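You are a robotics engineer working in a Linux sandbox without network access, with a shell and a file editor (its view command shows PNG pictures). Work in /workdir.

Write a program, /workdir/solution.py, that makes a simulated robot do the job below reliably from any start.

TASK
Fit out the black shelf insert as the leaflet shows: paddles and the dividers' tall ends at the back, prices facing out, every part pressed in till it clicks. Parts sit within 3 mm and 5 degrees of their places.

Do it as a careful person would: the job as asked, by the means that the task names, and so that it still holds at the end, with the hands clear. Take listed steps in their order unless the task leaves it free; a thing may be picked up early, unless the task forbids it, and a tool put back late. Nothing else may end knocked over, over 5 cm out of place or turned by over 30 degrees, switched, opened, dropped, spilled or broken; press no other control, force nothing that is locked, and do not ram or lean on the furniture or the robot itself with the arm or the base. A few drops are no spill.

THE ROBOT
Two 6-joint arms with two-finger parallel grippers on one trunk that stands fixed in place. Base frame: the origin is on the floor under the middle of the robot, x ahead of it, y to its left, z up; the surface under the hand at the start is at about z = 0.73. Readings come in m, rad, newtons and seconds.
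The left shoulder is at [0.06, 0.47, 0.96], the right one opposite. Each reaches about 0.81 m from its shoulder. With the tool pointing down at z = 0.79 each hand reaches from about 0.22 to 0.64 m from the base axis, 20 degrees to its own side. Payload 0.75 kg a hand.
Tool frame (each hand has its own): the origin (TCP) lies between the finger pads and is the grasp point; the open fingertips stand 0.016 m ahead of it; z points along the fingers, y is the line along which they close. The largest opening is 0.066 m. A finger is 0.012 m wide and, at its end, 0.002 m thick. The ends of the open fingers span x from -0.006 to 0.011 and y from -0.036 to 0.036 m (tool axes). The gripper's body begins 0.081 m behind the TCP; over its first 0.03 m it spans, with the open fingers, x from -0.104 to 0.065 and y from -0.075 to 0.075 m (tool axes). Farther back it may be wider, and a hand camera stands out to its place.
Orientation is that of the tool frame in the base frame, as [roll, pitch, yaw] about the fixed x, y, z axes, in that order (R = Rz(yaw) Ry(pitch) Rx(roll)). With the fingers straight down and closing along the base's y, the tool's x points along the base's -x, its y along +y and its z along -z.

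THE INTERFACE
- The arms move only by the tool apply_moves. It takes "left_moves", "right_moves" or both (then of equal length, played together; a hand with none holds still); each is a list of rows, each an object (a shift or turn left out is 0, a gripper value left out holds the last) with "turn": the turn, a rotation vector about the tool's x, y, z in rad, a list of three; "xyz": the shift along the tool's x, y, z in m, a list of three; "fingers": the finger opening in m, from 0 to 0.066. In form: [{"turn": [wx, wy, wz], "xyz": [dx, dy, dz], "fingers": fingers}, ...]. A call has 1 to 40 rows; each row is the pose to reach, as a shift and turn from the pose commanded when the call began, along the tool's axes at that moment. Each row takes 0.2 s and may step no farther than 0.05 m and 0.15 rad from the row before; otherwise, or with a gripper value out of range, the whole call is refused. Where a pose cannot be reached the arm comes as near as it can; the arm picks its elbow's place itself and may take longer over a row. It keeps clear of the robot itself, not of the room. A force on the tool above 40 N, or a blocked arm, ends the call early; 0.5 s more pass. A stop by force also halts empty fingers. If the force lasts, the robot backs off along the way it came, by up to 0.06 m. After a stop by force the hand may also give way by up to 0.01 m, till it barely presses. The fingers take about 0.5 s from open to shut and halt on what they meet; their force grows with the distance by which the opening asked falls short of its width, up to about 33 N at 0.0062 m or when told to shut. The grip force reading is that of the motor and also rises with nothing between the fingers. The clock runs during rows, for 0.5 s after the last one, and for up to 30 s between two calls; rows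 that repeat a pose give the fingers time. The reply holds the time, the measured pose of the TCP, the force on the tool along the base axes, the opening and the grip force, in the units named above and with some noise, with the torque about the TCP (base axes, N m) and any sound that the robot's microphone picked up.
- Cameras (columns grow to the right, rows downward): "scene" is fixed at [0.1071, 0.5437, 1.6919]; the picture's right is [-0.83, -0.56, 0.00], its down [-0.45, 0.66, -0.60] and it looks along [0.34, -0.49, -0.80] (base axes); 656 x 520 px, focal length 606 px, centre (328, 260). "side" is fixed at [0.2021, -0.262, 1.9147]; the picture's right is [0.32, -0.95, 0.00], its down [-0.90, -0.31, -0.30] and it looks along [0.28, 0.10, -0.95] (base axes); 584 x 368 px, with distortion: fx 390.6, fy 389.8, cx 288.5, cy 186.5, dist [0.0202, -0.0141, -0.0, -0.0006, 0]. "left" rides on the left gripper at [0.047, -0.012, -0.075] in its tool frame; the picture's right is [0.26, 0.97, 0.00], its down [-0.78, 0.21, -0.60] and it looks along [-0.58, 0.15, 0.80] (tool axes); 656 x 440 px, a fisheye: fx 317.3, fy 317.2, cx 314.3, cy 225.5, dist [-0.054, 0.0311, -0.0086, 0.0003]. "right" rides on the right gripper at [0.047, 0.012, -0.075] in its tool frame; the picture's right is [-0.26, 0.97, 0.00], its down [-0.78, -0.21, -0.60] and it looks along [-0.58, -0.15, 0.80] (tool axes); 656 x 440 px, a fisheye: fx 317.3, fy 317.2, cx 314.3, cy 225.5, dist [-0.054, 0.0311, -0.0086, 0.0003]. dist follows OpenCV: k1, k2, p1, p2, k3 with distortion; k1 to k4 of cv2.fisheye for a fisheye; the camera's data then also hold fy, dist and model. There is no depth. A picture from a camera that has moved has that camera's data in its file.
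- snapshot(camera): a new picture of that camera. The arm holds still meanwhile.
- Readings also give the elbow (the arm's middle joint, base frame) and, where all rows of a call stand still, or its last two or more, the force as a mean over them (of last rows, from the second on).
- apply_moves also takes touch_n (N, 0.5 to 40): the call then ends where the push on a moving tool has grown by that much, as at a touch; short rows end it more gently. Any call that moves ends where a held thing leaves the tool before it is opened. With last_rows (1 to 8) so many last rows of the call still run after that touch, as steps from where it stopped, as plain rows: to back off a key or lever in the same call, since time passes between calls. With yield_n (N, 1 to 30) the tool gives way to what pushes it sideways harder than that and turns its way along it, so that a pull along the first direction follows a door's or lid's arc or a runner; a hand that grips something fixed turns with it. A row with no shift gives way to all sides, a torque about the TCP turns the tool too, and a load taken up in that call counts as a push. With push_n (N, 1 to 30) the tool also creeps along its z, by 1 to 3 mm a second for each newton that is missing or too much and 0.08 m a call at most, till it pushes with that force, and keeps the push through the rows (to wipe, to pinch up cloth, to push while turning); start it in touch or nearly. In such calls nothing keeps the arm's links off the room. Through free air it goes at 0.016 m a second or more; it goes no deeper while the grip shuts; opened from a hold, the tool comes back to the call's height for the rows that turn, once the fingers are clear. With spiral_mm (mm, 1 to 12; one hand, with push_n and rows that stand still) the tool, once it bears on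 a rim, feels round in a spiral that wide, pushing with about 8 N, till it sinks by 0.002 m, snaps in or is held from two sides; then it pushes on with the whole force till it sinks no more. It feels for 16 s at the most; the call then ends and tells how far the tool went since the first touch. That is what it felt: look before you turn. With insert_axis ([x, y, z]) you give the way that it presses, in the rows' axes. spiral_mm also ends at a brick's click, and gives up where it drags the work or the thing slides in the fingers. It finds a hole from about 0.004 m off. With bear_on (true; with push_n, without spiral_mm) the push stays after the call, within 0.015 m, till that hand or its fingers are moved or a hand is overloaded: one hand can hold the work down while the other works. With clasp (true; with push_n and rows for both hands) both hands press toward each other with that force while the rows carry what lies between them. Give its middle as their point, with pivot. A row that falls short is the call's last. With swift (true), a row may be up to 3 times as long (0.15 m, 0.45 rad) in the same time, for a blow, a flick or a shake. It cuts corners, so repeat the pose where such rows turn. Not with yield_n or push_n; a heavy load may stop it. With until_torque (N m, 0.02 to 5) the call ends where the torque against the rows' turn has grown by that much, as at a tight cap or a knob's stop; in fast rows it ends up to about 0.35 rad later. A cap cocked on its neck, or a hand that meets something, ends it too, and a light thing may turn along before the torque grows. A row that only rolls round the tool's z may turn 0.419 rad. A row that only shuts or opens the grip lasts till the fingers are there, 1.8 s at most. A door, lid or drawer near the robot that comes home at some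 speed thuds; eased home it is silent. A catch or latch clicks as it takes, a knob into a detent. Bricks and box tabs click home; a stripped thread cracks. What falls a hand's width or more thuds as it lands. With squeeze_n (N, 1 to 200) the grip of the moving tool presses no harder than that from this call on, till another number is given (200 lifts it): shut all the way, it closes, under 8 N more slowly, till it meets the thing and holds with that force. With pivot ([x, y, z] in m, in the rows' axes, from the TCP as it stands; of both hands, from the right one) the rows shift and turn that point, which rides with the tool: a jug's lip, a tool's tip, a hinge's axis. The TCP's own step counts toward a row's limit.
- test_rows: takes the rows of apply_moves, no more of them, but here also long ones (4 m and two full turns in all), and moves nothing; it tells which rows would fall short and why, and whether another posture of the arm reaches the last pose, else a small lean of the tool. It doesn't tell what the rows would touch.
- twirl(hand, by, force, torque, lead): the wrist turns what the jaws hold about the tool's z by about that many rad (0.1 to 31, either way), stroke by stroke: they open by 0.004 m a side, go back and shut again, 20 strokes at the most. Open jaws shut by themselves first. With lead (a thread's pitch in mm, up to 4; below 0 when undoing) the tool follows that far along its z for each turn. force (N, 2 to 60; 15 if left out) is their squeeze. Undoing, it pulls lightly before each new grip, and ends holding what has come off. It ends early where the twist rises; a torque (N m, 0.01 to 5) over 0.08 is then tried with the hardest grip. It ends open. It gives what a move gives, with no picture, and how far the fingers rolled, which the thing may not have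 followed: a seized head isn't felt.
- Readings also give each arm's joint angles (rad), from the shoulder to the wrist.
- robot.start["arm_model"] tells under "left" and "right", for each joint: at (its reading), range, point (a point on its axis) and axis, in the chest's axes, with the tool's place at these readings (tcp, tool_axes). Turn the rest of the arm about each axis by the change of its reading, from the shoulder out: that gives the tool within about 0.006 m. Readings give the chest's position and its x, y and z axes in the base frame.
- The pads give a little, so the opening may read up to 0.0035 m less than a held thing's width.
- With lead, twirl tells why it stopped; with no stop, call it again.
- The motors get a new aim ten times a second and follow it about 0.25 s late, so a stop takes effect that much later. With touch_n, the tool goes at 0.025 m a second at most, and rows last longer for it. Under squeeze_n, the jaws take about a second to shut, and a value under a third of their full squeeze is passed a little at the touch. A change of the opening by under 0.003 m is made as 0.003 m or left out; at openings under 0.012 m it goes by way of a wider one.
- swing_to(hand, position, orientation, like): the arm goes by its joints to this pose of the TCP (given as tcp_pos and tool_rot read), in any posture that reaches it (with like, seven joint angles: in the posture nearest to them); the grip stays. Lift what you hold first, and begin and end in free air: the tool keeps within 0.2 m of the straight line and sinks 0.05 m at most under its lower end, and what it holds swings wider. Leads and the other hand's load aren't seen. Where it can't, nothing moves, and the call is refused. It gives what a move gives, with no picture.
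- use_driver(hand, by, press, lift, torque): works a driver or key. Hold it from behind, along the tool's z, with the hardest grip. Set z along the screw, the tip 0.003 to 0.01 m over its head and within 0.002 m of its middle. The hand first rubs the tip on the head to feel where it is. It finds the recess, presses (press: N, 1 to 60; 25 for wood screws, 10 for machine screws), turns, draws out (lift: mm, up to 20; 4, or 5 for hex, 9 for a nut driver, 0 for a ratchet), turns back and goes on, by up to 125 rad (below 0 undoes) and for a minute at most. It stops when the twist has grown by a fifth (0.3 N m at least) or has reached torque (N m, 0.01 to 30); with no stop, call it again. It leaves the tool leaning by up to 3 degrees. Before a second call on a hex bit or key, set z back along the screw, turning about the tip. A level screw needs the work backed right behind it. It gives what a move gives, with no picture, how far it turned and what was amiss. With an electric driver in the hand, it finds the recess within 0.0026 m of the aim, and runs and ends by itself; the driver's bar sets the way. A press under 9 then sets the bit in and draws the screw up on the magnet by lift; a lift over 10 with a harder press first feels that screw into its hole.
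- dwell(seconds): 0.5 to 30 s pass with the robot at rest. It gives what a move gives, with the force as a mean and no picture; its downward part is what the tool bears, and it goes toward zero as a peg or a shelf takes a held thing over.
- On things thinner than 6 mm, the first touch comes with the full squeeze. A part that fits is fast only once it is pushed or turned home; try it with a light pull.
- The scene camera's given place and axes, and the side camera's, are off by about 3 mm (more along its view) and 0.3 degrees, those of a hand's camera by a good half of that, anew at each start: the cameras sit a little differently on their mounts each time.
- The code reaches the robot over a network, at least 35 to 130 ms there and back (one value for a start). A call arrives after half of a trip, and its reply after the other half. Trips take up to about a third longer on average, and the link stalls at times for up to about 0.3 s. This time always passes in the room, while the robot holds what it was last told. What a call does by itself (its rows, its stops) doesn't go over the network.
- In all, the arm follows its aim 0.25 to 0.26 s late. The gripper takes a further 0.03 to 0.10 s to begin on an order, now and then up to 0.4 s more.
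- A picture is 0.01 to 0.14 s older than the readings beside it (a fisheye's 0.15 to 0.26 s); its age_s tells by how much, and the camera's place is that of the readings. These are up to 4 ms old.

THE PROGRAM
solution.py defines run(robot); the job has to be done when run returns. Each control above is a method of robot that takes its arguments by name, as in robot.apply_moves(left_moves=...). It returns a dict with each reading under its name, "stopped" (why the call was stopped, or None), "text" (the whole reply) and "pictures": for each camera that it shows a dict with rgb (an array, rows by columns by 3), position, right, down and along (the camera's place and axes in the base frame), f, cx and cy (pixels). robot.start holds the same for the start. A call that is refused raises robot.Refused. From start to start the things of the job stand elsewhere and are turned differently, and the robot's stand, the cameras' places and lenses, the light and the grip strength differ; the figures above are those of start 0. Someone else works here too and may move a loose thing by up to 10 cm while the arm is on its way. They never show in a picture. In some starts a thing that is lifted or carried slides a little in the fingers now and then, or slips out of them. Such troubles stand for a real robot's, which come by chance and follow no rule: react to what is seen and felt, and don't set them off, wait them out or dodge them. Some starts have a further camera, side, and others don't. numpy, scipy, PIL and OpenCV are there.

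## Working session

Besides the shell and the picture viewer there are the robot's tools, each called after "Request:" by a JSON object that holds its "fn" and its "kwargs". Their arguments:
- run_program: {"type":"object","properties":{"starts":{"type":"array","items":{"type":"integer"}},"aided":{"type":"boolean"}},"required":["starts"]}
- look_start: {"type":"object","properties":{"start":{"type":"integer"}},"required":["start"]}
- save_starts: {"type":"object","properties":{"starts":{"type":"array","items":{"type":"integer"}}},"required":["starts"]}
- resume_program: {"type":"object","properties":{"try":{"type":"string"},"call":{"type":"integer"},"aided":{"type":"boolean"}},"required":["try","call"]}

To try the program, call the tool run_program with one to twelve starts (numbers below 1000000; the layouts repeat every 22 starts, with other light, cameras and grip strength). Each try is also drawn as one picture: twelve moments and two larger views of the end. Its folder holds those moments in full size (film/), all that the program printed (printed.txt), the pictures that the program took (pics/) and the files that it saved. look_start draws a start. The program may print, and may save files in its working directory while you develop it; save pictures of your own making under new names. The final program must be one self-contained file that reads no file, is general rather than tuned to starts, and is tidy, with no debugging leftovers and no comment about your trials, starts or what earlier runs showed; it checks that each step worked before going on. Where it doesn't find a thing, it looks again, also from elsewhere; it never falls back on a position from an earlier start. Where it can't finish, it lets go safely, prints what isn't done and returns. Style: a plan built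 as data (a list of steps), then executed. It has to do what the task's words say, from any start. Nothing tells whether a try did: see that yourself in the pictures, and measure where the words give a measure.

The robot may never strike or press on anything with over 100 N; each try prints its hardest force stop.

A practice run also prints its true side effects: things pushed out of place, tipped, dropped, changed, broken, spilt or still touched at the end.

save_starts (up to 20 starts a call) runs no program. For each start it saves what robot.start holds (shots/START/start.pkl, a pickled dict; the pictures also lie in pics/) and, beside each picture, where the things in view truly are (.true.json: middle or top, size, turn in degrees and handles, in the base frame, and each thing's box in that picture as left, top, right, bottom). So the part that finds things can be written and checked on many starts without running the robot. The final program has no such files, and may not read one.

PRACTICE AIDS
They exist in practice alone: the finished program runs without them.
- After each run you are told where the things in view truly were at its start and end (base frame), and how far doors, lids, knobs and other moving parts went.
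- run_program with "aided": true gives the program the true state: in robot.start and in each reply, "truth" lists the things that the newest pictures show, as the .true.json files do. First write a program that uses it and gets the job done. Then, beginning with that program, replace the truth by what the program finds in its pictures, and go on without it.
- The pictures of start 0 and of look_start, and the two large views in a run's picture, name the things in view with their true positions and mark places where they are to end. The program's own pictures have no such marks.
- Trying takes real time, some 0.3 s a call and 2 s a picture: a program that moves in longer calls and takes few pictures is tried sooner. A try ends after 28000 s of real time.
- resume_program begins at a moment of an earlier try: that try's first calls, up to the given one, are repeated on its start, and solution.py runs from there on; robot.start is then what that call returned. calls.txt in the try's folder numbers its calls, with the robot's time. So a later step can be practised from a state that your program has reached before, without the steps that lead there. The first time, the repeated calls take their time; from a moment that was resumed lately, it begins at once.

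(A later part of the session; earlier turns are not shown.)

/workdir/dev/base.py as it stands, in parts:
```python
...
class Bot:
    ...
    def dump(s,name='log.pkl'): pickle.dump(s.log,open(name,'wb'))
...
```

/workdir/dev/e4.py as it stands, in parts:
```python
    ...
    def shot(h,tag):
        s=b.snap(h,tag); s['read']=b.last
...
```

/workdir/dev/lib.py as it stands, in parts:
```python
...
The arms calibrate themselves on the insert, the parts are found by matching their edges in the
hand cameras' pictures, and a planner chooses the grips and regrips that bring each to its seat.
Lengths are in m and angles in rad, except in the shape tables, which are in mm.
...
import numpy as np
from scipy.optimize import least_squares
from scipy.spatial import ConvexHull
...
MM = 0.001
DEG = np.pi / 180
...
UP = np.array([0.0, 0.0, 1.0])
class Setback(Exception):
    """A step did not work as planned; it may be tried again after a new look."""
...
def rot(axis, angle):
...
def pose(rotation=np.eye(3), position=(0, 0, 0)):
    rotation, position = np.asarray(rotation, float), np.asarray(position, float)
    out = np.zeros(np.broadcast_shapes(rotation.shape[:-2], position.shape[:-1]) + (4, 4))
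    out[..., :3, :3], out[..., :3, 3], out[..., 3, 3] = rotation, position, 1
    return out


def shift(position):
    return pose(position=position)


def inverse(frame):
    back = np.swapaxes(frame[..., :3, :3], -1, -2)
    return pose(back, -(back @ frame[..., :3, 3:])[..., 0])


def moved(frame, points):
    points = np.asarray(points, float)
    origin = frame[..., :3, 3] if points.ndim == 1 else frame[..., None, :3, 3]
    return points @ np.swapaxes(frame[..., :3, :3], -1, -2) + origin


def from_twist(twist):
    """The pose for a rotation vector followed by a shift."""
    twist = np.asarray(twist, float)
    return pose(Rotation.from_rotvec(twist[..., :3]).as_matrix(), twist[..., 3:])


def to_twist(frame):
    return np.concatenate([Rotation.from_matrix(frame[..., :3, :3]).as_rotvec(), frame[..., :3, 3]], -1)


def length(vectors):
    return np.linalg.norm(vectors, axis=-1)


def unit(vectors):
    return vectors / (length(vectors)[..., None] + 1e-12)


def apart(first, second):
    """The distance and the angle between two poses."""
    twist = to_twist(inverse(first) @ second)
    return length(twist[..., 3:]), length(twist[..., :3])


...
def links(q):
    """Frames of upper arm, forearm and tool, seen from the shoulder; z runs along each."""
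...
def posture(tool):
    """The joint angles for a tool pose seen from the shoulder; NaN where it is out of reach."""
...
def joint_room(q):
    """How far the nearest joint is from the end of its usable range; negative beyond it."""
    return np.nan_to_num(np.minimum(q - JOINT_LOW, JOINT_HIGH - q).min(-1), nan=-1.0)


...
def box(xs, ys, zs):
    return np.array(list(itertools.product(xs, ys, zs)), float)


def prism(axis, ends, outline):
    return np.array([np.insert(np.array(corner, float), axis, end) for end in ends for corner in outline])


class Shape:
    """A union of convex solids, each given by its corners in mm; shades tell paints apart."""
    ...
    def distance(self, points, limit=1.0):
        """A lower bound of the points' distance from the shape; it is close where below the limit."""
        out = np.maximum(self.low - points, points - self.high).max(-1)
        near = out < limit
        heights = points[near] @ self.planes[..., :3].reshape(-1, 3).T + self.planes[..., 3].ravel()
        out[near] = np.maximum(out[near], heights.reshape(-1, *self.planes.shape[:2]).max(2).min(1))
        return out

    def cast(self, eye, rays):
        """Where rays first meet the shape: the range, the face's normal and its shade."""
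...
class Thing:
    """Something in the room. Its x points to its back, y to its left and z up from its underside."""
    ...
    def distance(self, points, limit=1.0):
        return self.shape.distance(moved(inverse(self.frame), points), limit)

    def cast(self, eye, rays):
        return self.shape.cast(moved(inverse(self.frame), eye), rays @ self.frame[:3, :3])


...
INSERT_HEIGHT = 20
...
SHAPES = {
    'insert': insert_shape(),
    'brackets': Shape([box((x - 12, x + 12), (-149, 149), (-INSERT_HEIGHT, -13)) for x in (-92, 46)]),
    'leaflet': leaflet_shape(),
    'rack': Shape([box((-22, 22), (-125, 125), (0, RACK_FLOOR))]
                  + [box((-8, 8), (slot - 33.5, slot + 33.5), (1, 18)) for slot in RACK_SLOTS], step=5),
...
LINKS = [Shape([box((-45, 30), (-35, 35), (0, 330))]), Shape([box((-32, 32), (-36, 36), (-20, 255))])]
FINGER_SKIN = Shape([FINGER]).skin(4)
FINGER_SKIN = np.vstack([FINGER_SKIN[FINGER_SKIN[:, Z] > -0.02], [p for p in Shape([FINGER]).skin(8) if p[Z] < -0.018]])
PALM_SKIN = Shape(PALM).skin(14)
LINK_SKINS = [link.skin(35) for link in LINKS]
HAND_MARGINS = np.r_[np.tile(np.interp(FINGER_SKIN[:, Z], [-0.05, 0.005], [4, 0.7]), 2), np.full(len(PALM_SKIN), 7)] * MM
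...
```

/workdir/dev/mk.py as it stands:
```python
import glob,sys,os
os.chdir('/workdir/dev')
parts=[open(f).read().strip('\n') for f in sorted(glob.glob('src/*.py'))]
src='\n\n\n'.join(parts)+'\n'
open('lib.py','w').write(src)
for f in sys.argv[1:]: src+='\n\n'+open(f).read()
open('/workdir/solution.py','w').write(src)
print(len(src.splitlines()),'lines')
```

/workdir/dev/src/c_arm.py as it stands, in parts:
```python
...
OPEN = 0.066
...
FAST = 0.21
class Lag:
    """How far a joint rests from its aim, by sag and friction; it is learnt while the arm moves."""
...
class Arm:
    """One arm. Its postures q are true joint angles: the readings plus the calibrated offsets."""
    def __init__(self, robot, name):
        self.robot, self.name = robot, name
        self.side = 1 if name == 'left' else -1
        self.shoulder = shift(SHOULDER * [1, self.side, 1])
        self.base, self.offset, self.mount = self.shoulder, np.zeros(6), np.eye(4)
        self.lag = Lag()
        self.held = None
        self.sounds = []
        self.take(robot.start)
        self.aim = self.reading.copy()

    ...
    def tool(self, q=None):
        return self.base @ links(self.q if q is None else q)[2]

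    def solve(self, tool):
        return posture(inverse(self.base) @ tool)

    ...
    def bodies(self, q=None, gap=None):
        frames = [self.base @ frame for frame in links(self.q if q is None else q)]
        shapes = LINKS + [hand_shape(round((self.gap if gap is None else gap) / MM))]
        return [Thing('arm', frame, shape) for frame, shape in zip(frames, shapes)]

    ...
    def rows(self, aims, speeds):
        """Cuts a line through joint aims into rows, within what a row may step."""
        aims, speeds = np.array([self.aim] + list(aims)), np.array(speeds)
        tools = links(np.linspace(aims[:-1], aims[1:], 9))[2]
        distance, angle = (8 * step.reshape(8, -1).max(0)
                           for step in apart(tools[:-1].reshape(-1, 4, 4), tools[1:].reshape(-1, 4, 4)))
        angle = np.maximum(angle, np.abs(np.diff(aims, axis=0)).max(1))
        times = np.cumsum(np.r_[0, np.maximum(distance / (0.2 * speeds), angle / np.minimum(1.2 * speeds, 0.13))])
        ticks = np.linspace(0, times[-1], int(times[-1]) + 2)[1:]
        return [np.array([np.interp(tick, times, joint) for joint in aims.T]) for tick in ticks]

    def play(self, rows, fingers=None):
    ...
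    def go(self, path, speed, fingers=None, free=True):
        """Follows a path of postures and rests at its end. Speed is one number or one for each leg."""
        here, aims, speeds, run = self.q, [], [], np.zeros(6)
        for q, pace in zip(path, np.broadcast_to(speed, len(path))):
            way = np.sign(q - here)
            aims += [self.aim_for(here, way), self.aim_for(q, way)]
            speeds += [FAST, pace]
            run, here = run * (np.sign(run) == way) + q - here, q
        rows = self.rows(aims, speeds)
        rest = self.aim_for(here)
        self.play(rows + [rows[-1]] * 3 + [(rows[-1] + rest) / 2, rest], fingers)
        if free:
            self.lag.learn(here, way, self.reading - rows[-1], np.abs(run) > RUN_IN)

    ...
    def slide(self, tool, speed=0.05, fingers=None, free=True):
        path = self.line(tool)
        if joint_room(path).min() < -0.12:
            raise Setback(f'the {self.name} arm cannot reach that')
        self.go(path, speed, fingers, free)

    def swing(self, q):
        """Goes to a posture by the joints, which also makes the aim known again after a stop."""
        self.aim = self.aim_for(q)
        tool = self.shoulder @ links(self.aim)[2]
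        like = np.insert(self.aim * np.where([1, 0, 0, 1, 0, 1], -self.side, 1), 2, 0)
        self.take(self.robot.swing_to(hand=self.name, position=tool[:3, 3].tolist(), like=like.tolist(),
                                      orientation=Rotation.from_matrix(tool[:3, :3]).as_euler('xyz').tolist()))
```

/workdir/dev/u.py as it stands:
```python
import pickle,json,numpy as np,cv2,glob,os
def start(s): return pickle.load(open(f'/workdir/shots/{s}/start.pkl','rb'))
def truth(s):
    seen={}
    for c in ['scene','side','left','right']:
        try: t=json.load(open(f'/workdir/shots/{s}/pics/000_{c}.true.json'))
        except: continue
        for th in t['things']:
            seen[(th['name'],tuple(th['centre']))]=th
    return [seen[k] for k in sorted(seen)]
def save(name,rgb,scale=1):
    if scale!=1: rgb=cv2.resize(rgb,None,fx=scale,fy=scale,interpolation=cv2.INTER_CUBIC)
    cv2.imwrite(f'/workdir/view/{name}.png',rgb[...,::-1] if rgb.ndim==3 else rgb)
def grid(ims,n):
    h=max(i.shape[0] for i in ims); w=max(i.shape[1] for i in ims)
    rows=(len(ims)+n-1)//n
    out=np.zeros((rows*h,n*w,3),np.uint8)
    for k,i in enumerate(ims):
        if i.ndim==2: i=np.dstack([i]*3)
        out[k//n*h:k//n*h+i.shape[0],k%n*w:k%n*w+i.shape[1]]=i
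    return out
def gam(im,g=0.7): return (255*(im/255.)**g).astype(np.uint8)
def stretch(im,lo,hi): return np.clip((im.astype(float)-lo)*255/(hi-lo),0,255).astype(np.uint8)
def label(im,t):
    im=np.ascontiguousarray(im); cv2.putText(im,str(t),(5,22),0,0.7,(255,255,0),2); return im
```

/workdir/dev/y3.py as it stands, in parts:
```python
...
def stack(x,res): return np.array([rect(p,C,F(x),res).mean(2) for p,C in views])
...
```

```bash
cd /workdir/dev; cat > src/d_vision.py <<'EOF'
# ---------------------------------------------------------------- seeing

IMAGE_CIRCLE = 1.0
ARM_DOT_SIZES = np.r_[np.tile(np.where(FINGER_SKIN[:, Z] > -0.02, 3.2, 6), 2), np.full(len(PALM_SKIN), 12),
                      np.full(sum(map(len, LINK_SKINS)), 30)] * MM
CAMERA_DOUBT = np.array([0.003] * 3 + [0.0006] * 3)
FIXED_CAMERA_DOUBT = np.array([0.006] * 3 + [0.004] * 3)
UNCALIBRATED_DOUBT = np.array([0.06] * 3 + [0.015] * 3)

Edges = namedtuple('Edges', 'points pixels normals contrast')


def sample(image, pixels, how=cv2.INTER_LINEAR):
    """The image's values at these pixels; zero outside it."""
    flat = np.clip(pixels, -9, 9999).reshape(-1, 2).astype(np.float32)
    rows = np.resize(flat, (len(flat) // 1000 + 1, 1000, 2))
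    values = cv2.remap(image, rows, None, how).reshape((-1,) + image.shape[2:])
    return values[:len(flat)].reshape(pixels.shape[:-1] + image.shape[2:])


def edge_field(image):
    """The edges' directions as doubled angles, each with a strength that levels off at one."""
    gx, gy = (np.atleast_3d(cv2.Sobel(image, cv2.CV_32F, *order)) / 8 for order in ((1, 0), (0, 1)))
    xx, yy, xy = (gx * gx).mean(2), (gy * gy).mean(2), (gx * gy).mean(2)
    return np.dstack([xx - yy, 2 * xy]) / (xx + yy + 2.0 ** 2)[..., None]


class View:
    """A picture with its camera's pose, how sure that pose is, and where the arms stand in the way."""

    def __init__(self, picture, frame, doubt, arms):
        self.rgb, self.frame = picture['rgb'], frame
        self.certainty = np.diag(doubt ** -2.0)
        self.focal = np.array([picture['f'], picture.get('fy', picture['f'])])
        self.centre = np.array([picture['cx'], picture['cy']])
        self.fisheye = picture.get('model') == 'fisheye'
        self.bend = picture.get('dist', np.zeros(5))
        self.image = cv2.GaussianBlur(16 * np.sqrt(self.rgb.astype(np.float32)), (0, 0), 0.7)
        self.fields = {}
        self.sight = self.sight_past([arm.skin(arm.q) for arm in arms])

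    def sight_past(self, skins):
        """For each pixel, how far one sees before an arm is in the way."""
        sight = np.zeros(self.rgb.shape[:2], np.float32)
        sight[5:-5, 5:-5] = 5
        if self.fisheye:
            rows, columns = np.indices(sight.shape)
            sight[np.hypot(columns - self.centre[0], rows - self.centre[1]) > IMAGE_CIRCLE * self.focal[0]] = 0
        inside = sight > 0
        if skins:
            local = moved(inverse(self.frame), np.vstack(skins))
            ranges, pixels = length(local), self.lens(local)
            radii = self.focal[0] * np.tile(ARM_DOT_SIZES, len(skins)) / ranges
            shown = np.nonzero((local[:, Z] > 0.45 * ranges) & (ranges > 0.035))[0]
            for i in shown[np.argsort(-ranges[shown])]:
                cv2.circle(sight, tuple(pixels[i].round().astype(int)), round(radii[i]), float(ranges[i]), -1)
        return sight * inside

    def lens(self, local):
        k = self.bend
        if self.fisheye:
            radius = np.hypot(local[..., X], local[..., Y]) + 1e-12
            angle = np.minimum(np.arctan2(radius, local[..., Z]), 1.5)
            square = angle * angle
            scale = angle * (1 + square * (k[0] + square * (k[1] + square * (k[2] + square * k[3])))) / radius
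            return local[..., :2] * scale[..., None] * self.focal + self.centre
        flat = np.clip(local[..., :2] / np.maximum(local[..., Z:], 1e-3), -1.3, 1.3)
        square = (flat * flat).sum(-1, keepdims=True)
        scale = 1 + square * (k[0] + square * (k[1] + square * k[4])) + 2 * (flat * [k[3], k[2]]).sum(-1, keepdims=True)
        return (flat * scale + square * [k[3], k[2]]) * self.focal + self.centre

    def project(self, points):
        return self.lens(moved(inverse(self.frame), points))

    def shows(self, points, others=()):
        eye = self.frame[:3, 3]
        ranges = length(points - eye)
        shown = sample(self.sight, self.project(points), cv2.INTER_NEAREST) > ranges + 0.002
        return shown & unhidden(eye, points, others)

    def field(self, blur):
        if blur not in self.fields:
            self.fields[blur] = cv2.GaussianBlur(edge_field(self.image), (0, 0), blur)
        return self.fields[blur]

    def edges(self, thing, others=(), most=500):
        """The points of the thing's edges that this view shows, and which way the brightness rises across them."""
        shape = thing.shape
        picked = np.nonzero(self.shows(moved(thing.frame, shape.points), [o for o in others if o is not thing]))[0]
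        picked = picked[np.random.default_rng(0).permutation(len(picked))[:2 * most]]
        points, tangents = shape.points[picked], shape.tangents[picked]
        eye = moved(inverse(thing.frame), self.frame[:3, 3])
        rays = unit(points - eye)
        across = np.cross(rays, tangents)
        (range_a, normal_a, shade_a), (range_b, normal_b, shade_b) = (
            shape.cast(eye, rays + side * 1.5e-4 * unit(across)) for side in (-1, 1))
        visible = np.abs(np.minimum(range_a, range_b) - length(points - eye)) < 0.0012
        smooth = (np.abs(range_a - range_b) < 0.002) & ((normal_a * normal_b).sum(1) > 0.99) & (shade_a == shade_b)
        keep = np.nonzero(visible & ~smooth & (length(across) > 0.3))[0][:most]
        pixels, ahead, beside = (self.project(moved(thing.frame, (points + 1e-4 * step)[keep]))
                                 for step in (0, tangents, unit(across)))
        normals = unit(ahead - pixels)[:, ::-1] * [-1, 1]
        normals *= np.sign((normals * (beside - pixels)).sum(1))[:, None]
        contrast = np.where(range_b > 8, 2, shade_b * normal_b[:, Z]) - np.where(range_a > 8, 2, shade_a * normal_a[:, Z])
        return Edges(points[keep], pixels, normals, contrast[keep] * (thing.kind == 'insert'))

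    def nearest_edges(self, edges, reach):
        """How many pixels off each point the picture's edge lies, and how clear that edge is."""
        steps = np.arange(-reach - 1, reach + 1.01, 0.5)
        line = edges.pixels[:, None] + steps[:, None] * edges.normals[:, None]
        along = 1.5 * edges.normals[:, None, ::-1] * [1, -1]
        profile = sum(sample(self.image, line + side * along) for side in (-1, 0, 1)) / 3
        slope = profile[:, 2:] - profile[:, :-2]
        strength = np.sqrt((slope * slope).mean(2)) * (edges.contrast[:, None] * slope.sum(2) >= 0)
        before, here, after = strength[:, :-2], strength[:, 1:-1], strength[:, 2:]
        merit = ((here >= before) & (here > after) & (here > 1.5)) * np.sqrt(np.minimum(here, 20))
        merit = merit * np.exp(-0.5 * (steps[2:-2] / (0.6 * reach)) ** 2)
        best = np.arange(len(merit)), merit.argmax(1)
        before, here, after = before[best], here[best], after[best]
        offsets = steps[2:-2][best[1]] + 0.25 * (before - after) / np.minimum(before - 2 * here + after, -1e-6)
        return offsets * (merit[best] > 0), (merit[best] > 0) * np.minimum(here / 5, 1)

    def pixel_rates(self, points, normals):
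        """How the points move across their edges with a turn and shift in the camera's frame."""
        local = moved(inverse(self.frame), points)
        pixels = self.lens(local)
        rates = np.stack([((self.lens(local + 1e-5 * axis) - pixels) * normals).sum(1) / 1e-5 for axis in np.eye(3)], 1)
        return np.hstack([np.cross(local, rates), rates])


def picture_frame(picture):
    axes = np.array([picture['right'], picture['down'], picture['along']]).T
    return pose(Rotation.from_matrix(axes).as_matrix(), picture['position'])


def unhidden(eye, points, things):
    clear, ranges = np.ones(len(points), bool), length(points - eye)
    rays = unit(points - eye)
    for thing in things:
        passing = clear & (length(np.cross(rays, thing.middle - eye)) < length(thing.shape.high - thing.shape.middle))
        if passing.any():
            clear[passing] = thing.cast(eye, rays[passing])[0] > ranges[passing] - 0.001
    return clear


def carry(frame):
    """The matrix that takes a turn and shift given in this frame into the frame it stands in."""
    turn = frame[:3, :3]
    return np.block([[turn, np.zeros((3, 3))], [np.cross(frame[:3, 3], turn.T).T, turn]])


def search(thing, views, others, changes, blur):
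    """Gives the thing that one of these changes of pose with which its edges match the pictures best."""
    frames, scores = changes @ thing.frame, 0
    for view in views:
        edges = view.edges(thing, others, most=int(np.clip(6e5 / len(frames), 40, 200)))
        nx, ny = edges.normals.T
        found = sample(view.field(blur), view.lens(moved(inverse(view.frame) @ frames, edges.points)))
        scores = scores + (found * np.stack([nx * nx - ny * ny, 2 * nx * ny], 1)).sum((1, 2))
    thing.frame = frames[np.argmax(scores)]


def changes_about(frame, **ranges):
    """A grid of changes of pose in this frame's axes; each range is a half width and a step."""
    axes = [np.arange(-round(half / step), round(half / step) + 1) * step
            for half, step in (ranges.get(name, (0, 1)) for name in ('roll', 'pitch', 'yaw', 'x', 'y', 'z'))]
    return frame @ from_twist(np.stack(np.meshgrid(*axes), -1).reshape(-1, 6)) @ inverse(frame)


def align(thing, views, others, frame, doubt, expected=None, reaches=(5, 5, 3, 3, 2, 2)):
    """Fits the thing's edges to the pictures, and lets each camera give a little as well.

    The pose is held to the expected one by the doubt, a turn and shift in the given frame.
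    Returns the cameras' fitted poses and how much the pictures tell about each.
    """
    expected = thing.frame if expected is None else expected
    state = np.zeros((len(views) + 1, 6))
    state[0] = to_twist(inverse(frame) @ thing.frame @ inverse(expected) @ frame)
    cameras = [view.frame for view in views]
    prior = block_diag(np.diag(np.asarray(doubt) ** -2.0), *[view.certainty for view in views])
    for reach in reaches:
        rates, offsets, weights = [], [], []
        for i, view in enumerate(views):
            view.frame = cameras[i] @ from_twist(state[i + 1])
            edges = view.edges(thing, others)
            offset, clearness = view.nearest_edges(edges, reach)
            rate = np.zeros((len(offset),) + state.shape)
            rate[:, i + 1] = -view.pixel_rates(moved(thing.frame, edges.points), edges.normals)
            rate[:, 0] = -rate[:, i + 1] @ carry(inverse(view.frame) @ frame)
            view.frame = cameras[i]
            rates.append(rate.reshape(len(offset), state.size))
            offsets.append(offset)
            weights.append(clearness * min(1.0, 100 / (len(offset) + 1)))
        rates, offsets, weights = np.vstack(rates), np.concatenate(offsets), np.concatenate(weights)
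        step = np.zeros(state.size)
        for _ in range(4):
            weighted = rates.T * (weights / (1 + ((offsets - rates @ step) / (0.3 * reach)) ** 2))
            step = np.linalg.solve(weighted @ rates + prior, weighted @ offsets - prior @ state.ravel())
        state += step.reshape(state.shape)
        thing.frame = frame @ from_twist(state[0]) @ inverse(frame) @ expected
    told = (weighted @ rates).reshape(state.shape * 2)
    return [(camera @ from_twist(state[i + 1]), told[i + 1, :, i + 1]) for i, camera in enumerate(cameras)]


def agreement(thing, views, others):
    """The share of the thing's visible edge points that the pictures bear out, and their number."""
    found, count = 0.0, 0
    for view in views:
        edges = view.edges(thing, others)
        nx, ny = edges.normals.T
        offsets, clearness = view.nearest_edges(edges, 3)
        field = sample(view.field(0.8), edges.pixels + offsets[:, None] * edges.normals)
        along = (unit(field) * np.stack([nx * nx - ny * ny, 2 * nx * ny], 1)).sum(1) > 0.7
        found += (np.sqrt(clearness) * along * np.clip(2.2 - np.abs(offsets), 0, 1)).sum()
        count += len(offsets)
    return found / (count + 10), count


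def pin(view, insert, others):
    """Corrects the view's pose by the insert, as far as it shows."""
    if len(view.edges(insert, others).points) > 40:
        (view.frame, told), = align(Thing('insert', insert.frame), [view], [o for o in others if o is not insert],
                                    insert.frame, [1e-6] * 6, reaches=(4, 3, 2, 2))
        view.certainty = view.certainty + told
EOF
sed -i 's/^from scipy.optimize import least_squares/from scipy.linalg import block_diag\nfrom scipy.optimize import least_squares\nfrom scipy.sparse.csgraph import dijkstra/' src/a_core.py
cat > src/f_room.py <<'EOF'
# ---------------------------------------------------------------- finding room to move and to look

DOWN = np.diag([-1.0, 1.0, -1.0])
WORK_SPACE = np.array([[-1.0, -0.6], [0.92, 0.68]])
STAND = Shape([box((-300, 200), (-620, 620), (0, 840))]
              + [box((-30, 150), (y - 90, y + 90), (800, 1020)) for y in (-470, 470)], step=500)
TRAVEL_MARGIN = 0.012
PARTS = ('track', 'divider', 'stop', 'tag')


class Room:
    """All that is known to stand around, and the ways through it."""

    def __init__(self, arms):
        self.arms, self.things = arms, []
        self.insert = None
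        self.random = np.random.default_rng(0)

    @property
    def table(self):
        return self.insert.frame[Z, 3] - INSERT_HEIGHT * MM

    def other(self, arm):
        return self.arms[arm is self.arms[0]]

    def around(self, arm, but=(), with_other=True):
        """What the arm has to keep clear of."""
        things = [thing for thing in self.things if thing not in but and not (arm.held and thing is arm.held.part)]
        return things + (self.other(arm).bodies() if with_other else [])

    def gaps(self, points, things, limit=0.05):
        """How far points are from the table, the walls and these things."""
        gaps = np.minimum(points[..., Z] - self.table,
                          np.minimum(points[..., :2] - WORK_SPACE[0], WORK_SPACE[1] - points[..., :2]).min(-1))
        flat = points.reshape(-1, 3)
        low, high = flat.min(0) - limit, flat.max(0) + limit
        for thing in things:
            corners = moved(thing.frame, thing.shape.corners)
            if (corners.min(0) < high).all() and (corners.max(0) > low).all():
                gaps = np.minimum(gaps, thing.distance(points, limit))
        return np.minimum(gaps, limit)

    def clearance(self, arm, qs, things, gap=None, load=None, limit=0.05):
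        """For each posture, the room left around the arm and the points that it carries."""
        qs = np.atleast_2d(qs)
        skin, count = arm.skin(qs, gap), len(HAND_MARGINS)
        hand = skin[:, :count]
        room = (self.gaps(hand, things + [Thing('stand', np.eye(4), STAND)], limit) - HAND_MARGINS).min(1)
        room = np.minimum(room, self.gaps(skin[:, count:], things, limit + 0.012).min(1) - 0.012)
        palm = moved(inverse(arm.base @ links(qs)[1]), hand[:, -len(PALM_SKIN):])
        room = np.where(LINKS[1].distance(palm, 0.01).min(1) < 0.004, -1, room)
        if load is not None:
            room = np.minimum(room, self.gaps(moved(arm.tool(qs), load), things, limit).min(1))
        return room

    def home(self, arm):
        return arm.solve(pose(DOWN, [0.3, 0.44 * arm.side, 1.0]))

    def route(self, arm, goal, gap=None):
        """A free path of postures to the goal with a speed for each leg, or None."""
        things, load = self.around(arm), arm.held and moved(arm.held.grip, arm.held.part.shape.points[::2])
        gap = arm.gap if gap is None else gap

        def room(qs):
            return self.clearance(arm, qs, things, gap, load)

        ends = np.array([arm.q, goal])
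        nodes = [ends, [self.home(arm)], ends - [0, 0.12, 0, 0, 0, 0], ends - [0, 0.3, 0, 0, 0, 0],
                 ends - [0, 0.35, -0.3, 0, 0, 0], arm.solve(shift(0.06 * UP) @ arm.tool(ends)),
                 arm.solve(arm.tool(ends) @ shift(-0.06 * UP))]
        shares = self.random.random((40, 1))
        nodes.append(ends[0] * shares + ends[1] * (1 - shares) + [0, -0.25, 0.15, 0, 0, 0]
                     + self.random.normal(size=(40, 6)) * [0.25, 0.2, 0.3, 0.4, 0.3, 0.6])
        nodes = np.vstack(nodes)
        nodes = nodes[(joint_room(nodes) > 0) | (np.arange(len(nodes)) < 2)]
        need = np.minimum(room(nodes) - 0.002, TRAVEL_MARGIN)
        keep = (need == TRAVEL_MARGIN) | (np.arange(len(nodes)) < 2)
        nodes, need = nodes[keep], need[keep]
        costs = length((nodes[:, None] - nodes) * [0.6, 0.6, 0.4, 0.15, 0.2, 0.1]) + 0.03
        legs = {}
        while True:
            total, before = dijkstra(costs, indices=0, return_predecessors=True)
            if np.isinf(total[1]):
                return None
            order = [1]
            while order[0]:
                order.insert(0, before[order[0]])
            for a, b in zip(order, order[1:]):
                if (a, b) not in legs:
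                    qs = np.linspace(nodes[a], nodes[b], int(costs[a, b] / 0.012) + 2)
                    left = room(qs)
                    if left.min() < min(need[a], need[b]):
                        costs[a, b] = costs[b, a] = np.inf
                        break
                    legs[a, b] = qs[1:], np.clip(4.5 * np.minimum(left[1:], left[:-1]), 0.04, 0.2)
            else:
                return tuple(np.concatenate(part) for part in zip(*(legs[leg] for leg in zip(order, order[1:]))))

    def vantages(self, arm, points, distance, lens, earlier=(), hiding=(), wander=-0.03):
        """Postures from which the hand's camera shows the points well and adds most to earlier views, best first."""
        count = 6000
        targets = points[self.random.integers(len(points), size=count)]
        if length(points - points.mean(0)).max() < 0.1:
            targets = points.mean(0)
        looks = (rot(Z, self.random.uniform(-np.pi, np.pi, count)) @ rot(Y, np.arccos(self.random.uniform(-1, -0.55, count)))
                 @ rot(Z, self.random.uniform(-np.pi, np.pi, count)))
        eyes = targets - looks[..., Z] * distance * self.random.uniform(0.8, 1.3, (count, 1))
        cameras = pose(looks @ rot(X, -self.random.uniform(0, 0.45, count)), eyes)
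        qs = arm.solve(cameras @ inverse(arm.camera))
        usable = np.nonzero((joint_room(qs) > 0.05) & (qs[:, 2] > 0.75))[0][:500]
        qs, cameras, eyes = qs[usable], cameras[usable], eyes[usable]
        local = moved(inverse(cameras), points)
        worth = (sample(lens.sight, lens.lens(local), cv2.INTER_NEAREST) > 1) * np.minimum(distance / length(local), 1.1) ** 1.5
        for view in earlier:
            rays = points - view.frame[:3, 3]
            novelty = 0.2 + 0.55 * np.minimum(length(unit(points - eyes[:, None]) - unit(rays)), 1)
            worth *= np.where(view.shows(points) & (length(rays) < 1.7 * distance), novelty, 1)
        bonus = np.exp(wander * np.abs(qs - arm.q).sum(1))
        things, found = self.around(arm), []
        for i in np.argsort(-worth.sum(1) * bonus):
            if self.clearance(arm, qs[i], things, OPEN)[0] > 0.02:
                seen = unhidden(eyes[i], points, [thing for thing in things if thing not in hiding])
                found.append(((worth[i] * seen).sum() * bonus[i], i))
                if len(found) == 14:
                    break
        return [qs[i] for merit, i in sorted(found, reverse=True) if merit > 0]
EOF
cat > src/h_eyes.py <<'EOF'
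# ---------------------------------------------------------------- looking around

TABLE_GUESS = 0.73


class Eyes:
    """Moves the hands about and takes pictures; calibrates the arms and finds the things."""

    def __init__(self, robot):
        self.robot = robot
        self.arms = [Arm(robot, name) for name in ('left', 'right')]
        self.room = Room(self.arms)
        self.fixed_cameras = [name for name in ('scene', 'side') if name in robot.start['pictures']]
        self.lenses = {}
        for arm in self.arms:
            picture = robot.start['pictures'].get(arm.name) or robot.snapshot(camera=arm.name)['pictures'][arm.name]
            arm.camera = arm.given_camera = inverse(arm.read_tool) @ picture_frame(picture)
            self.lenses[arm] = View(picture, arm.tool() @ arm.camera, UNCALIBRATED_DOUBT, [])
            self.lenses[arm].sight = self.lenses[arm].sight_past([arm.skin(arm.q, OPEN)])

    def snap(self, arm, doubt=CAMERA_DOUBT):
        picture = self.robot.snapshot(camera=arm.name)['pictures'][arm.name]
        arm.reading = posture(inverse(arm.shoulder) @ picture_frame(picture) @ inverse(arm.given_camera))
        return View(picture, arm.tool() @ arm.camera, doubt, self.arms)

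    def snap_fixed(self):
        pictures = [self.robot.snapshot(camera=name)['pictures'][name] for name in self.fixed_cameras]
        return [View(picture, picture_frame(picture), FIXED_CAMERA_DOUBT, self.arms) for picture in pictures]

    def travel(self, arm, goal, fingers=None):
        way = self.room.route(arm, goal, fingers and max(fingers, arm.gap))
        if way is not None:
            arm.go(*way, fingers)
        return way is not None

    def park(self, arm):
        if length(arm.q - self.room.home(arm)) > 0.1 and not self.travel(arm, self.room.home(arm)):
            raise Setback(f'the {arm.name} arm has no way back')

    def visit(self, arm, points, distance, earlier=(), hiding=(), wander=-0.03):
        """Brings the arm's camera to where it shows these points; tells whether there was such a place."""
        places = self.room.vantages(arm, points, distance, self.lenses[arm], earlier, hiding, wander)
        return any(self.travel(arm, q, OPEN) for q in places[:4])

    def find_insert(self):
        """Finds the insert roughly, as a dark rectangle on a light ground."""
        for arm in self.arms:
            arm.swing(self.room.home(arm))
        size = SHAPES['insert'].high - SHAPES['insert'].low
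        cell, height = 0.004, TABLE_GUESS + INSERT_HEIGHT * MM
        ground = np.stack(np.meshgrid(np.arange(0.25, 0.9, cell), np.arange(-0.55, 0.55, cell), height, indexing='ij'), -1)[:, :, 0]
        patch = np.stack(np.meshgrid(*[np.arange(-50, 51) * cell] * 2, 0, indexing='ij'), -1)[:, :, 0]
        for look in (self.snap_fixed, self.sweep_hands):
            total, weight = 0, 0
            for view in look():
                shown = view.shows(ground.reshape(-1, 3)).reshape(ground.shape[:2])
                light = sample(view.image, view.project(ground)).max(2)
                if shown.sum() > 100:
                    dark = np.clip(6 * (0.75 - light / np.percentile(light[shown], 80)), -1, 1)
                    total, weight = total + dark * shown, weight + shown
            dark, best = np.float32(total / np.maximum(weight, 1)), (1.1, None)
            for yaw in np.arange(-44, 45, 2) * DEG:
                beyond = (np.abs(patch @ rot(Z, yaw)) - size / 2)[..., :2].max(2)
                inner, rim = beyond < 0, (beyond > 0) & (beyond < 0.035)
                scores = cv2.filter2D(dark, -1, inner / inner.sum() - rim / rim.sum(), borderType=cv2.BORDER_CONSTANT)
                middle = ground[np.unravel_index(scores.argmax(), scores.shape)]
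                if scores.max() > best[0]:
                    best = scores.max(), pose(rot(Z, yaw), middle) @ shift(-SHAPES['insert'].middle * [1, 1, 0])
            if best[1] is not None:
                self.room.insert = Thing('insert', best[1])
                self.room.things = [self.room.insert]
                print(best)
                return
        raise Setback('the insert is not to be seen')

    def sweep_hands(self):
        """Pictures of the table from high up, for as long as nothing on it is known."""
        views = []
        for arm in self.arms:
            for y, yaw in ((0.3, 0.0), (0.15, 0.6), (0.15, -0.6)):
                arm.slide(pose(rot(Z, yaw) @ DOWN, [0.36, y * arm.side, 1.05]), 0.15)
                views.append(self.snap(arm, UNCALIBRATED_DOUBT))
            arm.go([self.room.home(arm)], 0.15)
        return views

    def unseen_things(self):
        """Stand-ins for the loose parts and the leaflet, until these have been found."""
        layer = Shape([box((-400, 400), (-700, 700), (-20, 42))], step=500)
        behind = Shape([prism(Y, (-380, 380), [(70, 0), (400, 0), (400, 290), (215, 290)])], step=500)
        return [Thing('unseen', self.room.insert.frame, shape) for shape in (layer, behind)]

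    def calibrate(self):
        """Finds each arm's joint offsets, and its camera's and shoulder's true place, from views of the insert."""
        room, insert = self.room, self.room.insert
        unseen = self.unseen_things()
        room.things = [insert] + unseen
        points = moved(insert.frame, insert.shape.points[::25])
        shots = []
        for arm in self.arms:
            for _ in range(14):
                own = [view for owner, _, view, _ in shots if owner is arm]
                if len(own) == 8:
                    break
                if self.visit(arm, points, 0.19, own[-2:], unseen + [insert], wander=0.12):
                    view = self.snap(arm, UNCALIBRATED_DOUBT)
                    if match_insert(view, insert, 44 if len(own) < 3 else 20):
                        shots.append((arm, arm.reading, view, inverse(insert.frame) @ view.frame))
                        self.fit_arms(shots)
            self.park(arm)
        misses = self.fit_arms(shots)
        print(np.round(misses,1), [(a.offset*1e3).round() for a in self.arms], insert.frame[:3,3], to_twist(insert.frame)[2])
        if any(sum(shot[0] is arm and miss < 2.5 for shot, miss in zip(shots, misses)) < 5 for arm in self.arms):
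            raise Setback('the views of the insert do not agree')
        for _, _, view, camera in shots:
            view.frame = insert.frame @ camera
        return [view for (_, _, view, _), miss in zip(shots, misses) if miss < 2.5]

    def fit_arms(self, shots):
        """Makes the arms' models agree with the cameras' poses seen from the insert; returns each shot's miss."""
        insert, start = self.room.insert, self.room.insert.frame
        doubts = np.r_[np.tile([0.02] * 3 + [0.06] * 3 + [0.003] * 3 + [0.003] * 3 + [0.004] * 3 + [0.002] * 3, 2), [0.05] * 4]
        whiten = [np.linalg.cholesky(np.linalg.inv(np.linalg.inv(view.certainty) + np.diag((0.6 * CAMERA_DOUBT) ** 2))).T
                  for _, _, view, _ in shots]

        def apply(values):
            values = values * doubts
            for arm, own in zip(self.arms, values[:36].reshape(2, 18)):
                arm.offset = own[:6]
                arm.camera = arm.given_camera @ from_twist(own[6:12])
                arm.base = arm.shoulder @ from_twist(own[12:])
            insert.frame = shift(values[36:39]) @ start @ pose(rot(Z, values[39]))
            cameras = np.array([arm.tool(reading + arm.offset) @ arm.camera for arm, reading, _, _ in shots])
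            twists = to_twist(inverse(insert.frame @ np.array([shot[3] for shot in shots])) @ cameras)
            return (np.array(whiten) @ twists[..., None])[..., 0]

        fit = least_squares(lambda values: np.r_[apply(values).ravel(), values], np.zeros(40), loss='soft_l1', f_scale=2)
        return np.sqrt((apply(fit.x) ** 2).mean(1))


def match_insert(view, insert, reach):
    """Finds the view's pose from the insert, which may show this many pixels from where it is expected."""
    edges = view.edges(insert, most=300)
    if len(edges.points) < 100:
        return False
    image = cv2.GaussianBlur(view.image.mean(2), (0, 0), 1.5)
    slopes = np.dstack([cv2.Sobel(image, cv2.CV_32F, *order) / 8 * (view.sight > 1) for order in ((1, 0), (0, 1))])
    steps = np.arange(-reach, reach + 1, 2)
    shifts = np.stack(np.meshgrid(steps, steps), -1).reshape(-1, 1, 2)
    middle, best = edges.pixels.mean(0), (-np.inf, None)
    for turn, scale in itertools.product(np.linspace(-0.08, 0.08, 5) * reach / 44, (0.96, 1, 1.04)):
        pixels = (edges.pixels - middle) @ rot(Z, turn)[:2, :2] * scale + middle + shifts
        rises = (sample(slopes, pixels, cv2.INTER_NEAREST) * edges.normals).sum(2) * np.sign(edges.contrast)
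        scores = np.tanh(rises / 4).sum(1)
        if scores.max() > best[0]:
            best = scores.max(), pixels[scores.argmax()]
    local = moved(inverse(view.frame) @ insert.frame, edges.points)
    twist = least_squares(lambda t: np.r_[(view.lens(moved(from_twist(t), local)) - best[1]).ravel(), 100 * t[:3], 1000 * t[3:]],
                          np.zeros(6)).x
    view.frame = view.frame @ inverse(from_twist(twist))
    (view.frame, told), = align(Thing('insert', insert.frame), [view], [], insert.frame, [1e-6] * 6, reaches=(6, 6, 4, 3, 3, 2, 2))
    view.certainty = view.certainty + told
    share = agreement(insert, [view], [])[0]
    print('insert',round(share,2),end='; ')
    return share > 0.4
EOF
sed -i 's/self.base, self.offset, self.mount = self.shoulder, np.zeros(6), np.eye(4)/self.base, self.offset = self.shoulder, np.zeros(6)\n        self.camera = self.given_camera = None/' src/c_arm.py
python3 mk.py; cat > fake.py <<'EOF'
from lib import *
import u
class Still:
    """robot stub that only serves the start pictures"""
    class Refused(Exception): pass
    def __init__(s,n): s.start=u.start(n)
    def snapshot(s,camera): return s.start
    def swing_to(s,**k): return s.start
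def overlay(view,things,scale=2,g=0.8,others=(),mask=True):
    rgb=u.gam(view.rgb,g)
    if mask: rgb=np.where((view.sight<1)[...,None],(rgb*0.7+[0,0,60]).astype(np.uint8),rgb)
    im=cv2.resize(rgb,None,fx=scale,fy=scale,interpolation=cv2.INTER_CUBIC)
    for t in things:
        for p in view.edges(t,others,2000).pixels:
            x,y=np.round((p+0.5)*scale-0.5).astype(int); im[y:y+(2 if scale>1 else 1),x:x+(2 if scale>1 else 1)]=(255,0,0)
    return im
EOF
python3 - <<'EOF'
import sys; sys.path.insert(0,'/workdir/dev')
from fake import *
import time
np.set_printoptions(precision=3,suppress=True,linewidth=200)
import io,contextlib
for s in range(26):
    e=Eyes(Still(s)); t=time.time()
    with contextlib.redirect_stdout(io.StringIO()) as f: e.find_insert()
    print(s,f.getvalue()[12:17],to_twist(e.room.insert.frame)[2:5],end=' | ')
e=Eyes(Still(3))
u.save('a',u.grid([overlay(v,[],1) for v in list(e.lenses.values())+e.snap_fixed()],2))
EOF
```

```text
987 lines
0 1.258 [ 0.     0.589 -0.022] | 1 1.637 [ 0.     0.593 -0.018] | 2 1.665 [ 0.     0.593 -0.014] | 3 1.362 [ 0.     0.589 -0.022] | 4 1.455 [ 0.     0.589 -0.018] | 5 1.337 [ 0.     0.589 -0.018] | 6 1.486 [-0.035  0.589 -0.015] | 7 1.541 [ 0.     0.589 -0.018] | 8 1.329 [ 0.     0.589 -0.018] | 9 1.510 [ 0.     0.589 -0.018] | 10 1.231 [ 0.     0.589 -0.022] | 11 1.121 [-0.07   0.601 -0.02 ] | 12 1.439 [ 0.     0.589 -0.022] | 13 1.628 [ 0.     0.593 -0.01 ] | 14 1.393 [ 0.     0.593 -0.022] | 15 1.103 [ 0.     0.593 -0.022] | 16 1.449 [ 0.     0.593 -0.022] | 17 1.641 [ 0.     0.593 -0.018] | 18 1.108 [ 0.     0.589 -0.022] | 19 1.608 [ 0.     0.589 -0.022] | 20 1.455 [ 0.     0.589 -0.022] | 21 1.551 [ 0.     0.589 -0.018] | 22 1.219 [ 0.     0.593 -0.018] | 23 1.520 [ 0.     0.593 -0.01 ] | 24 1.548 [ 0.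     0.593 -0.018] | 25 1.473 [ 0.     0.589 -0.022] | 
```

View /workdir/view/a.png

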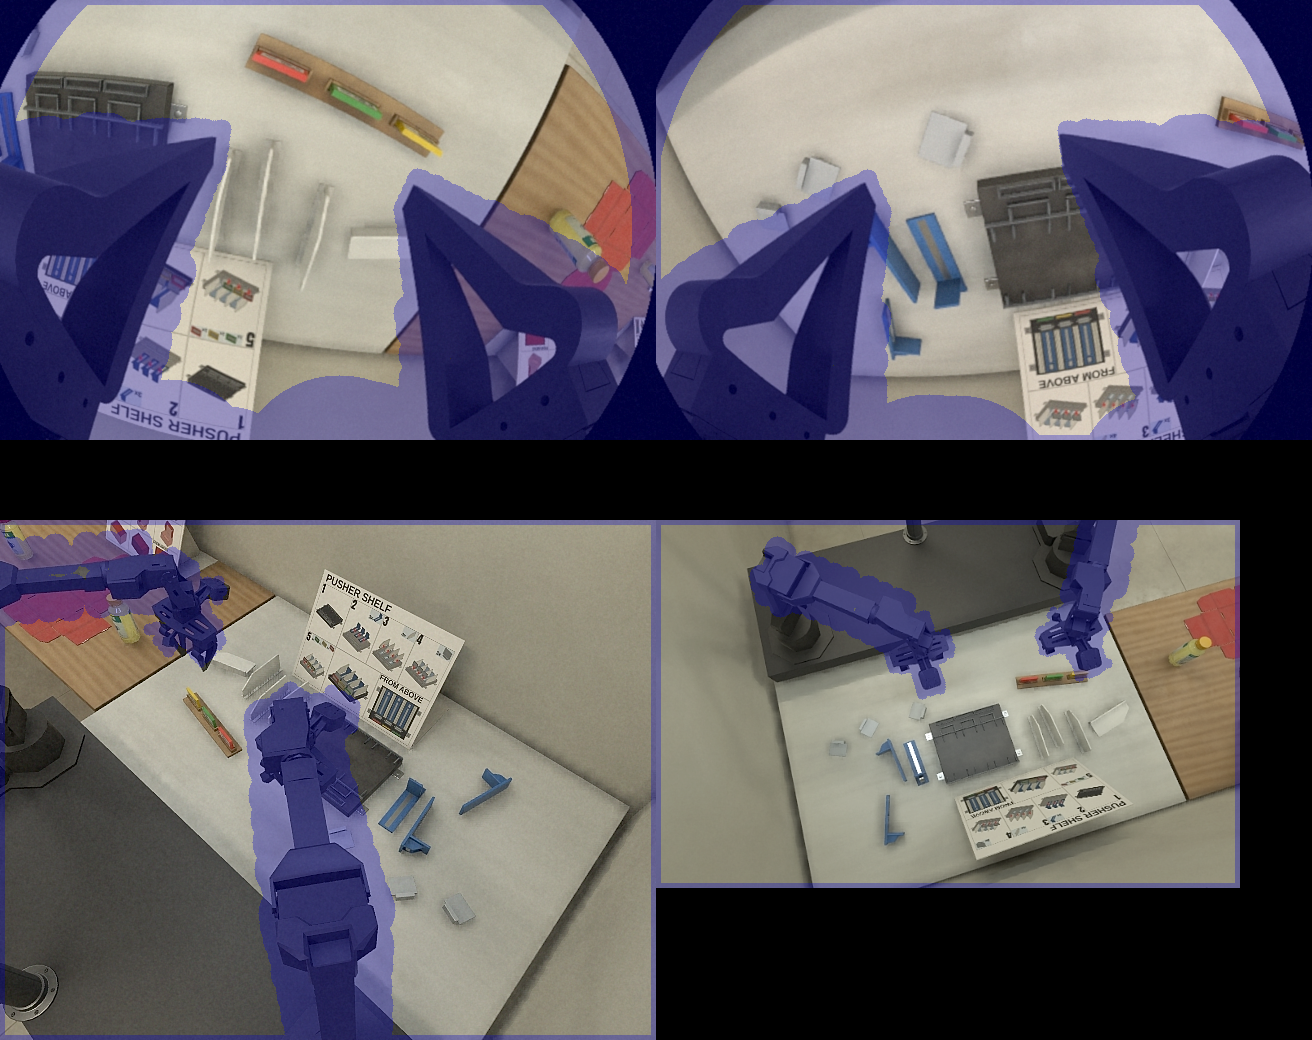

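```bash
cd /workdir/dev; python3 - <<'EOF'
s=open('src/d_vision.py').read()
i=s.index('    def sight_past('); j=s.index('    def lens(')
s=s[:i]+'''    def sight_past(self, arms, owner):
        """For each pixel, how far one sees before an arm is in the way."""
        sight = np.full(self.rgb.shape[:2], 5, np.float32)
        fingers = 2 * len(FINGER_SKIN)
        dots = [np.c_[arm.skin(arm.q), ARM_DOT_SIZES][len(HAND_MARGINS) * (arm is owner):] for arm in arms]
        for *point, size in sorted(np.vstack(dots), key=lambda dot: -length(dot[:3] - self.frame[:3, 3])):
            local = (point - self.frame[:3, 3]) @ self.frame[:3, :3]
            if local[Z] > 0.45 * length(local):
                cv2.circle(sight, self.lens(local).round().astype(int), round(self.focal[0] * size / length(local)),
                           float(length(local)), -1)
        if owner:
            for finger in np.split(moved(inverse(self.frame), owner.skin(owner.q)[:fingers]), 2):
                outline = cv2.convexHull(self.lens(finger[finger[:, Z] > 0.012]).round().astype(np.int32))
                cv2.fillConvexPoly(sight, outline, 0)
                cv2.polylines(sight, [outline], True, 0, 12)
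            rows, columns = np.indices(sight.shape)
            sight[np.hypot(columns - self.centre[0], rows - self.centre[1]) > IMAGE_CIRCLE * self.focal[0]] = 0
        sight[:5] = sight[-5:] = sight[:, :5] = sight[:, -5:] = 0
        return sight

'''+s[j:]
s=s.replace("def __init__(self, picture, frame, doubt, arms):","def __init__(self, picture, frame, doubt, arms, owner=None):")
s=s.replace("self.sight = self.sight_past([arm.skin(arm.q) for arm in arms])","self.sight = self.sight_past(arms, owner)")
s=s.replace("cv2.GaussianBlur(edge_field(self.image), (0, 0), blur)","cv2.GaussianBlur(edge_field(self.image) * (self.sight > 0)[..., None], (0, 0), blur)")
open('src/d_vision.py','w').write(s)
s=open('src/h_eyes.py').read()
i=s.index('        self.lenses = {}'); j=s.index('    def snap(')
s=s[:i]+'''        self.lenses = {}

'''+s[j:]
s=s.replace('''        arm.reading = posture(inverse(arm.shoulder) @ picture_frame(picture) @ inverse(arm.given_camera))
        return View(picture, arm.tool() @ arm.camera, doubt, self.arms)
''','''        if arm.camera is None:
            arm.camera = arm.given_camera = inverse(arm.read_tool) @ picture_frame(picture)
        arm.reading = posture(inverse(arm.shoulder) @ picture_frame(picture) @ inverse(arm.given_camera))
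        return View(picture, arm.tool() @ arm.camera, doubt, self.arms, arm)
''')
s=s.replace('''            arm.swing(self.room.home(arm))
''','''            arm.swing(self.room.home(arm))
        for arm in self.arms:
            arm.go([arm.q], FAST, OPEN)
            self.lenses[arm] = self.snap(arm, UNCALIBRATED_DOUBT)
''').replace("(1.1, None)","(1.0, None)")
s=s.replace('''    def fit_arms(''','''    def survey(self, arm, points, distance, most, views=()):
        """Pictures from this arm until nearly all the points are shown three times."""
        views, hiding = list(views), [thing for thing in self.room.things if thing.kind == 'unseen']
        for _ in range(most):
            shown = sum((view.shows(points) & (length(points - view.frame[:3, 3]) < 1.7 * distance) for view in views),
                        np.zeros(len(points)))
            if (shown >= 3).mean() > 0.95 or not self.visit(arm, points, distance, views, hiding):
                break
            views.append(self.snap(arm))
        return views

    def fit_arms(''')
open('src/h_eyes.py','w').write(s)
s=open('src/c_arm.py').read()
s=s.replace('''        self.play(rows + [rows[-1]] * 3''','''        self.play(rows + [rows[-1]] * 3''')
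s=s.replace("times = np.cumsum(np.r_[0, np.maximum(distance / (0.2 * speeds), angle / np.minimum(1.2 * speeds, 0.13))])","times = np.cumsum(np.r_[0, np.maximum(distance / (0.2 * speeds), angle / np.minimum(1.2 * speeds, 0.13)) + 1e-9])")
open('src/c_arm.py','w').write(s)
EOF
cat > x2.py <<'EOF'
import pickle,time
np.set_printoptions(precision=3,suppress=True,linewidth=200)
def run(robot):
    t=time.time(); e=Eyes(robot); e.find_insert(); cal=e.calibrate(); print('cal',time.time()-t,time.process_time())
    fixed=e.snap_fixed(); room=e.room; sv=[]
    for arm in e.arms:
        g=np.stack(np.meshgrid(np.arange(.29,.82,.03),arm.side*np.arange(-.03,.57,.03),room.table+.02),-1).reshape(-1,3)
        l=moved(inverse(room.insert.frame),g); g=g[~((l[:,0]>-.11)&(np.abs(l[:,1])<.12))]
        v=e.survey(arm,g,0.24,14); print(len(v)); sv+=v; e.park(arm)
    print('all',time.time()-t,time.process_time())
    def pack(v): return {k:x for k,x in v.__dict__.items() if k not in('image','fields')}
    pickle.dump(dict(cal=list(map(pack,cal)),fixed=list(map(pack,fixed)),survey=list(map(pack,sv)),insert=room.insert.frame,lenses=[pack(e.lenses[a]) for a in e.arms],arms=[{k:getattr(a,k) for k in('base','offset','camera','given_camera','reading')} for a in e.arms]),open('log.pkl','wb'))
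EOF
python3 mk.py x2.py; cat >> fake.py <<'EOF'
class Ideal(Still):
    """stub whose arms follow the rows exactly"""
    def __init__(s,n):
        s.start=u.start(n); s.calls=0; s.rows=0
        s.P={h:pose(Rotation.from_euler('xyz',s.start[h+'_tool_rot']).as_matrix(),s.start[h+'_tcp_pos']) for h in('left','right')}
        s.C={h:inverse(s.P[h])@picture_frame(s.start['pictures'][h]) for h in s.P}
    def reply(s):
        r=dict(s.start,stopped=None)
        for h,P in s.P.items(): r[h+'_tcp_pos']=P[:3,3]; r[h+'_tool_rot']=Rotation.from_matrix(P[:3,:3]).as_euler('xyz')
        return r
    def swing_to(s,hand,position,orientation,like): s.P[hand]=pose(Rotation.from_euler('xyz',orientation).as_matrix(),position); return s.reply()
    def apply_moves(s,**k):
        for h in s.P:
            if h+'_moves' in k:
                F=np.array([np.eye(4)]+[from_twist(m['turn']+m['xyz']) for m in k[h+'_moves']]); d,a=apart(F[:-1],F[1:]); assert d.max()<.05 and a.max()<.15,(d,a)
                s.P[h]=s.P[h]@F[-1]; s.calls+=1; s.rows+=len(F)
        return s.reply()
    def snapshot(s,camera):
        p=dict(s.start['pictures'][camera])
        if camera in s.P: C=s.P[camera]@s.C[camera]; p.update(position=C[:3,3],right=C[:3,0],down=C[:3,1],along=C[:3,2])
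        return dict(pictures={camera:p})
EOF
python3 - <<'EOF'
import sys; sys.path.insert(0,'/workdir/dev')
from fake import *
import time
np.set_printoptions(precision=3,suppress=True,linewidth=200)
Lag.START=Lag.START*0
e=Eyes(Ideal(3)); e.find_insert(); room=e.room; un=e.unseen_things(); room.things+=un
pts=moved(room.insert.frame,room.insert.shape.points[::25]); vs=[]
for k in range(5):
    t=time.time(); a=e.arms[0]; ok=e.visit(a,pts,.19,vs[-2:],un+[room.insert],.12); t1=time.time(); vs.append(e.snap(a)); print(ok,a.q,vs[-1].frame[:3,3],vs[-1].shows(pts).mean(),t1-t,time.time()-t1,e.robot.rows)
u.save('a',u.grid([overlay(v,[],1) for v in list(e.lenses.values())],2))
EOF
```

```text
1015 lines
(np.float32(1.0932279), array([[ 1.   ,  0.   ,  0.   ,  0.589],
       [ 0.   ,  1.   ,  0.   , -0.022],
       [ 0.   ,  0.   ,  1.   ,  0.75 ],
       [ 0.   ,  0.   ,  0.   ,  1.   ]]))
True [-0.656  1.031  0.782 -0.664  0.935 -2.406] [0.556 0.009 0.921] 0.74 0.5224332809448242 0.022071123123168945 40
True [-1.005  0.482  1.903  1.897  0.512  1.711] [0.378 0.057 0.949] 0.94 0.3983652591705322 0.025896310806274414 100
True [-0.346  0.755  1.33  -1.053  0.908 -1.909] [0.588 0.184 0.937] 0.85 0.2638394832611084 0.02746105194091797 166
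True [-1.049  0.8    1.238  0.9    0.801  2.447] [ 0.435 -0.023  0.932] 0.85 0.524014949798584 0.030093669891357422 226
True [-0.452  0.988  0.869 -0.872  1.171 -1.602] [0.569 0.097 0.94 ] 0.78 0.30728650093078613 0.023085594177246094 280
```

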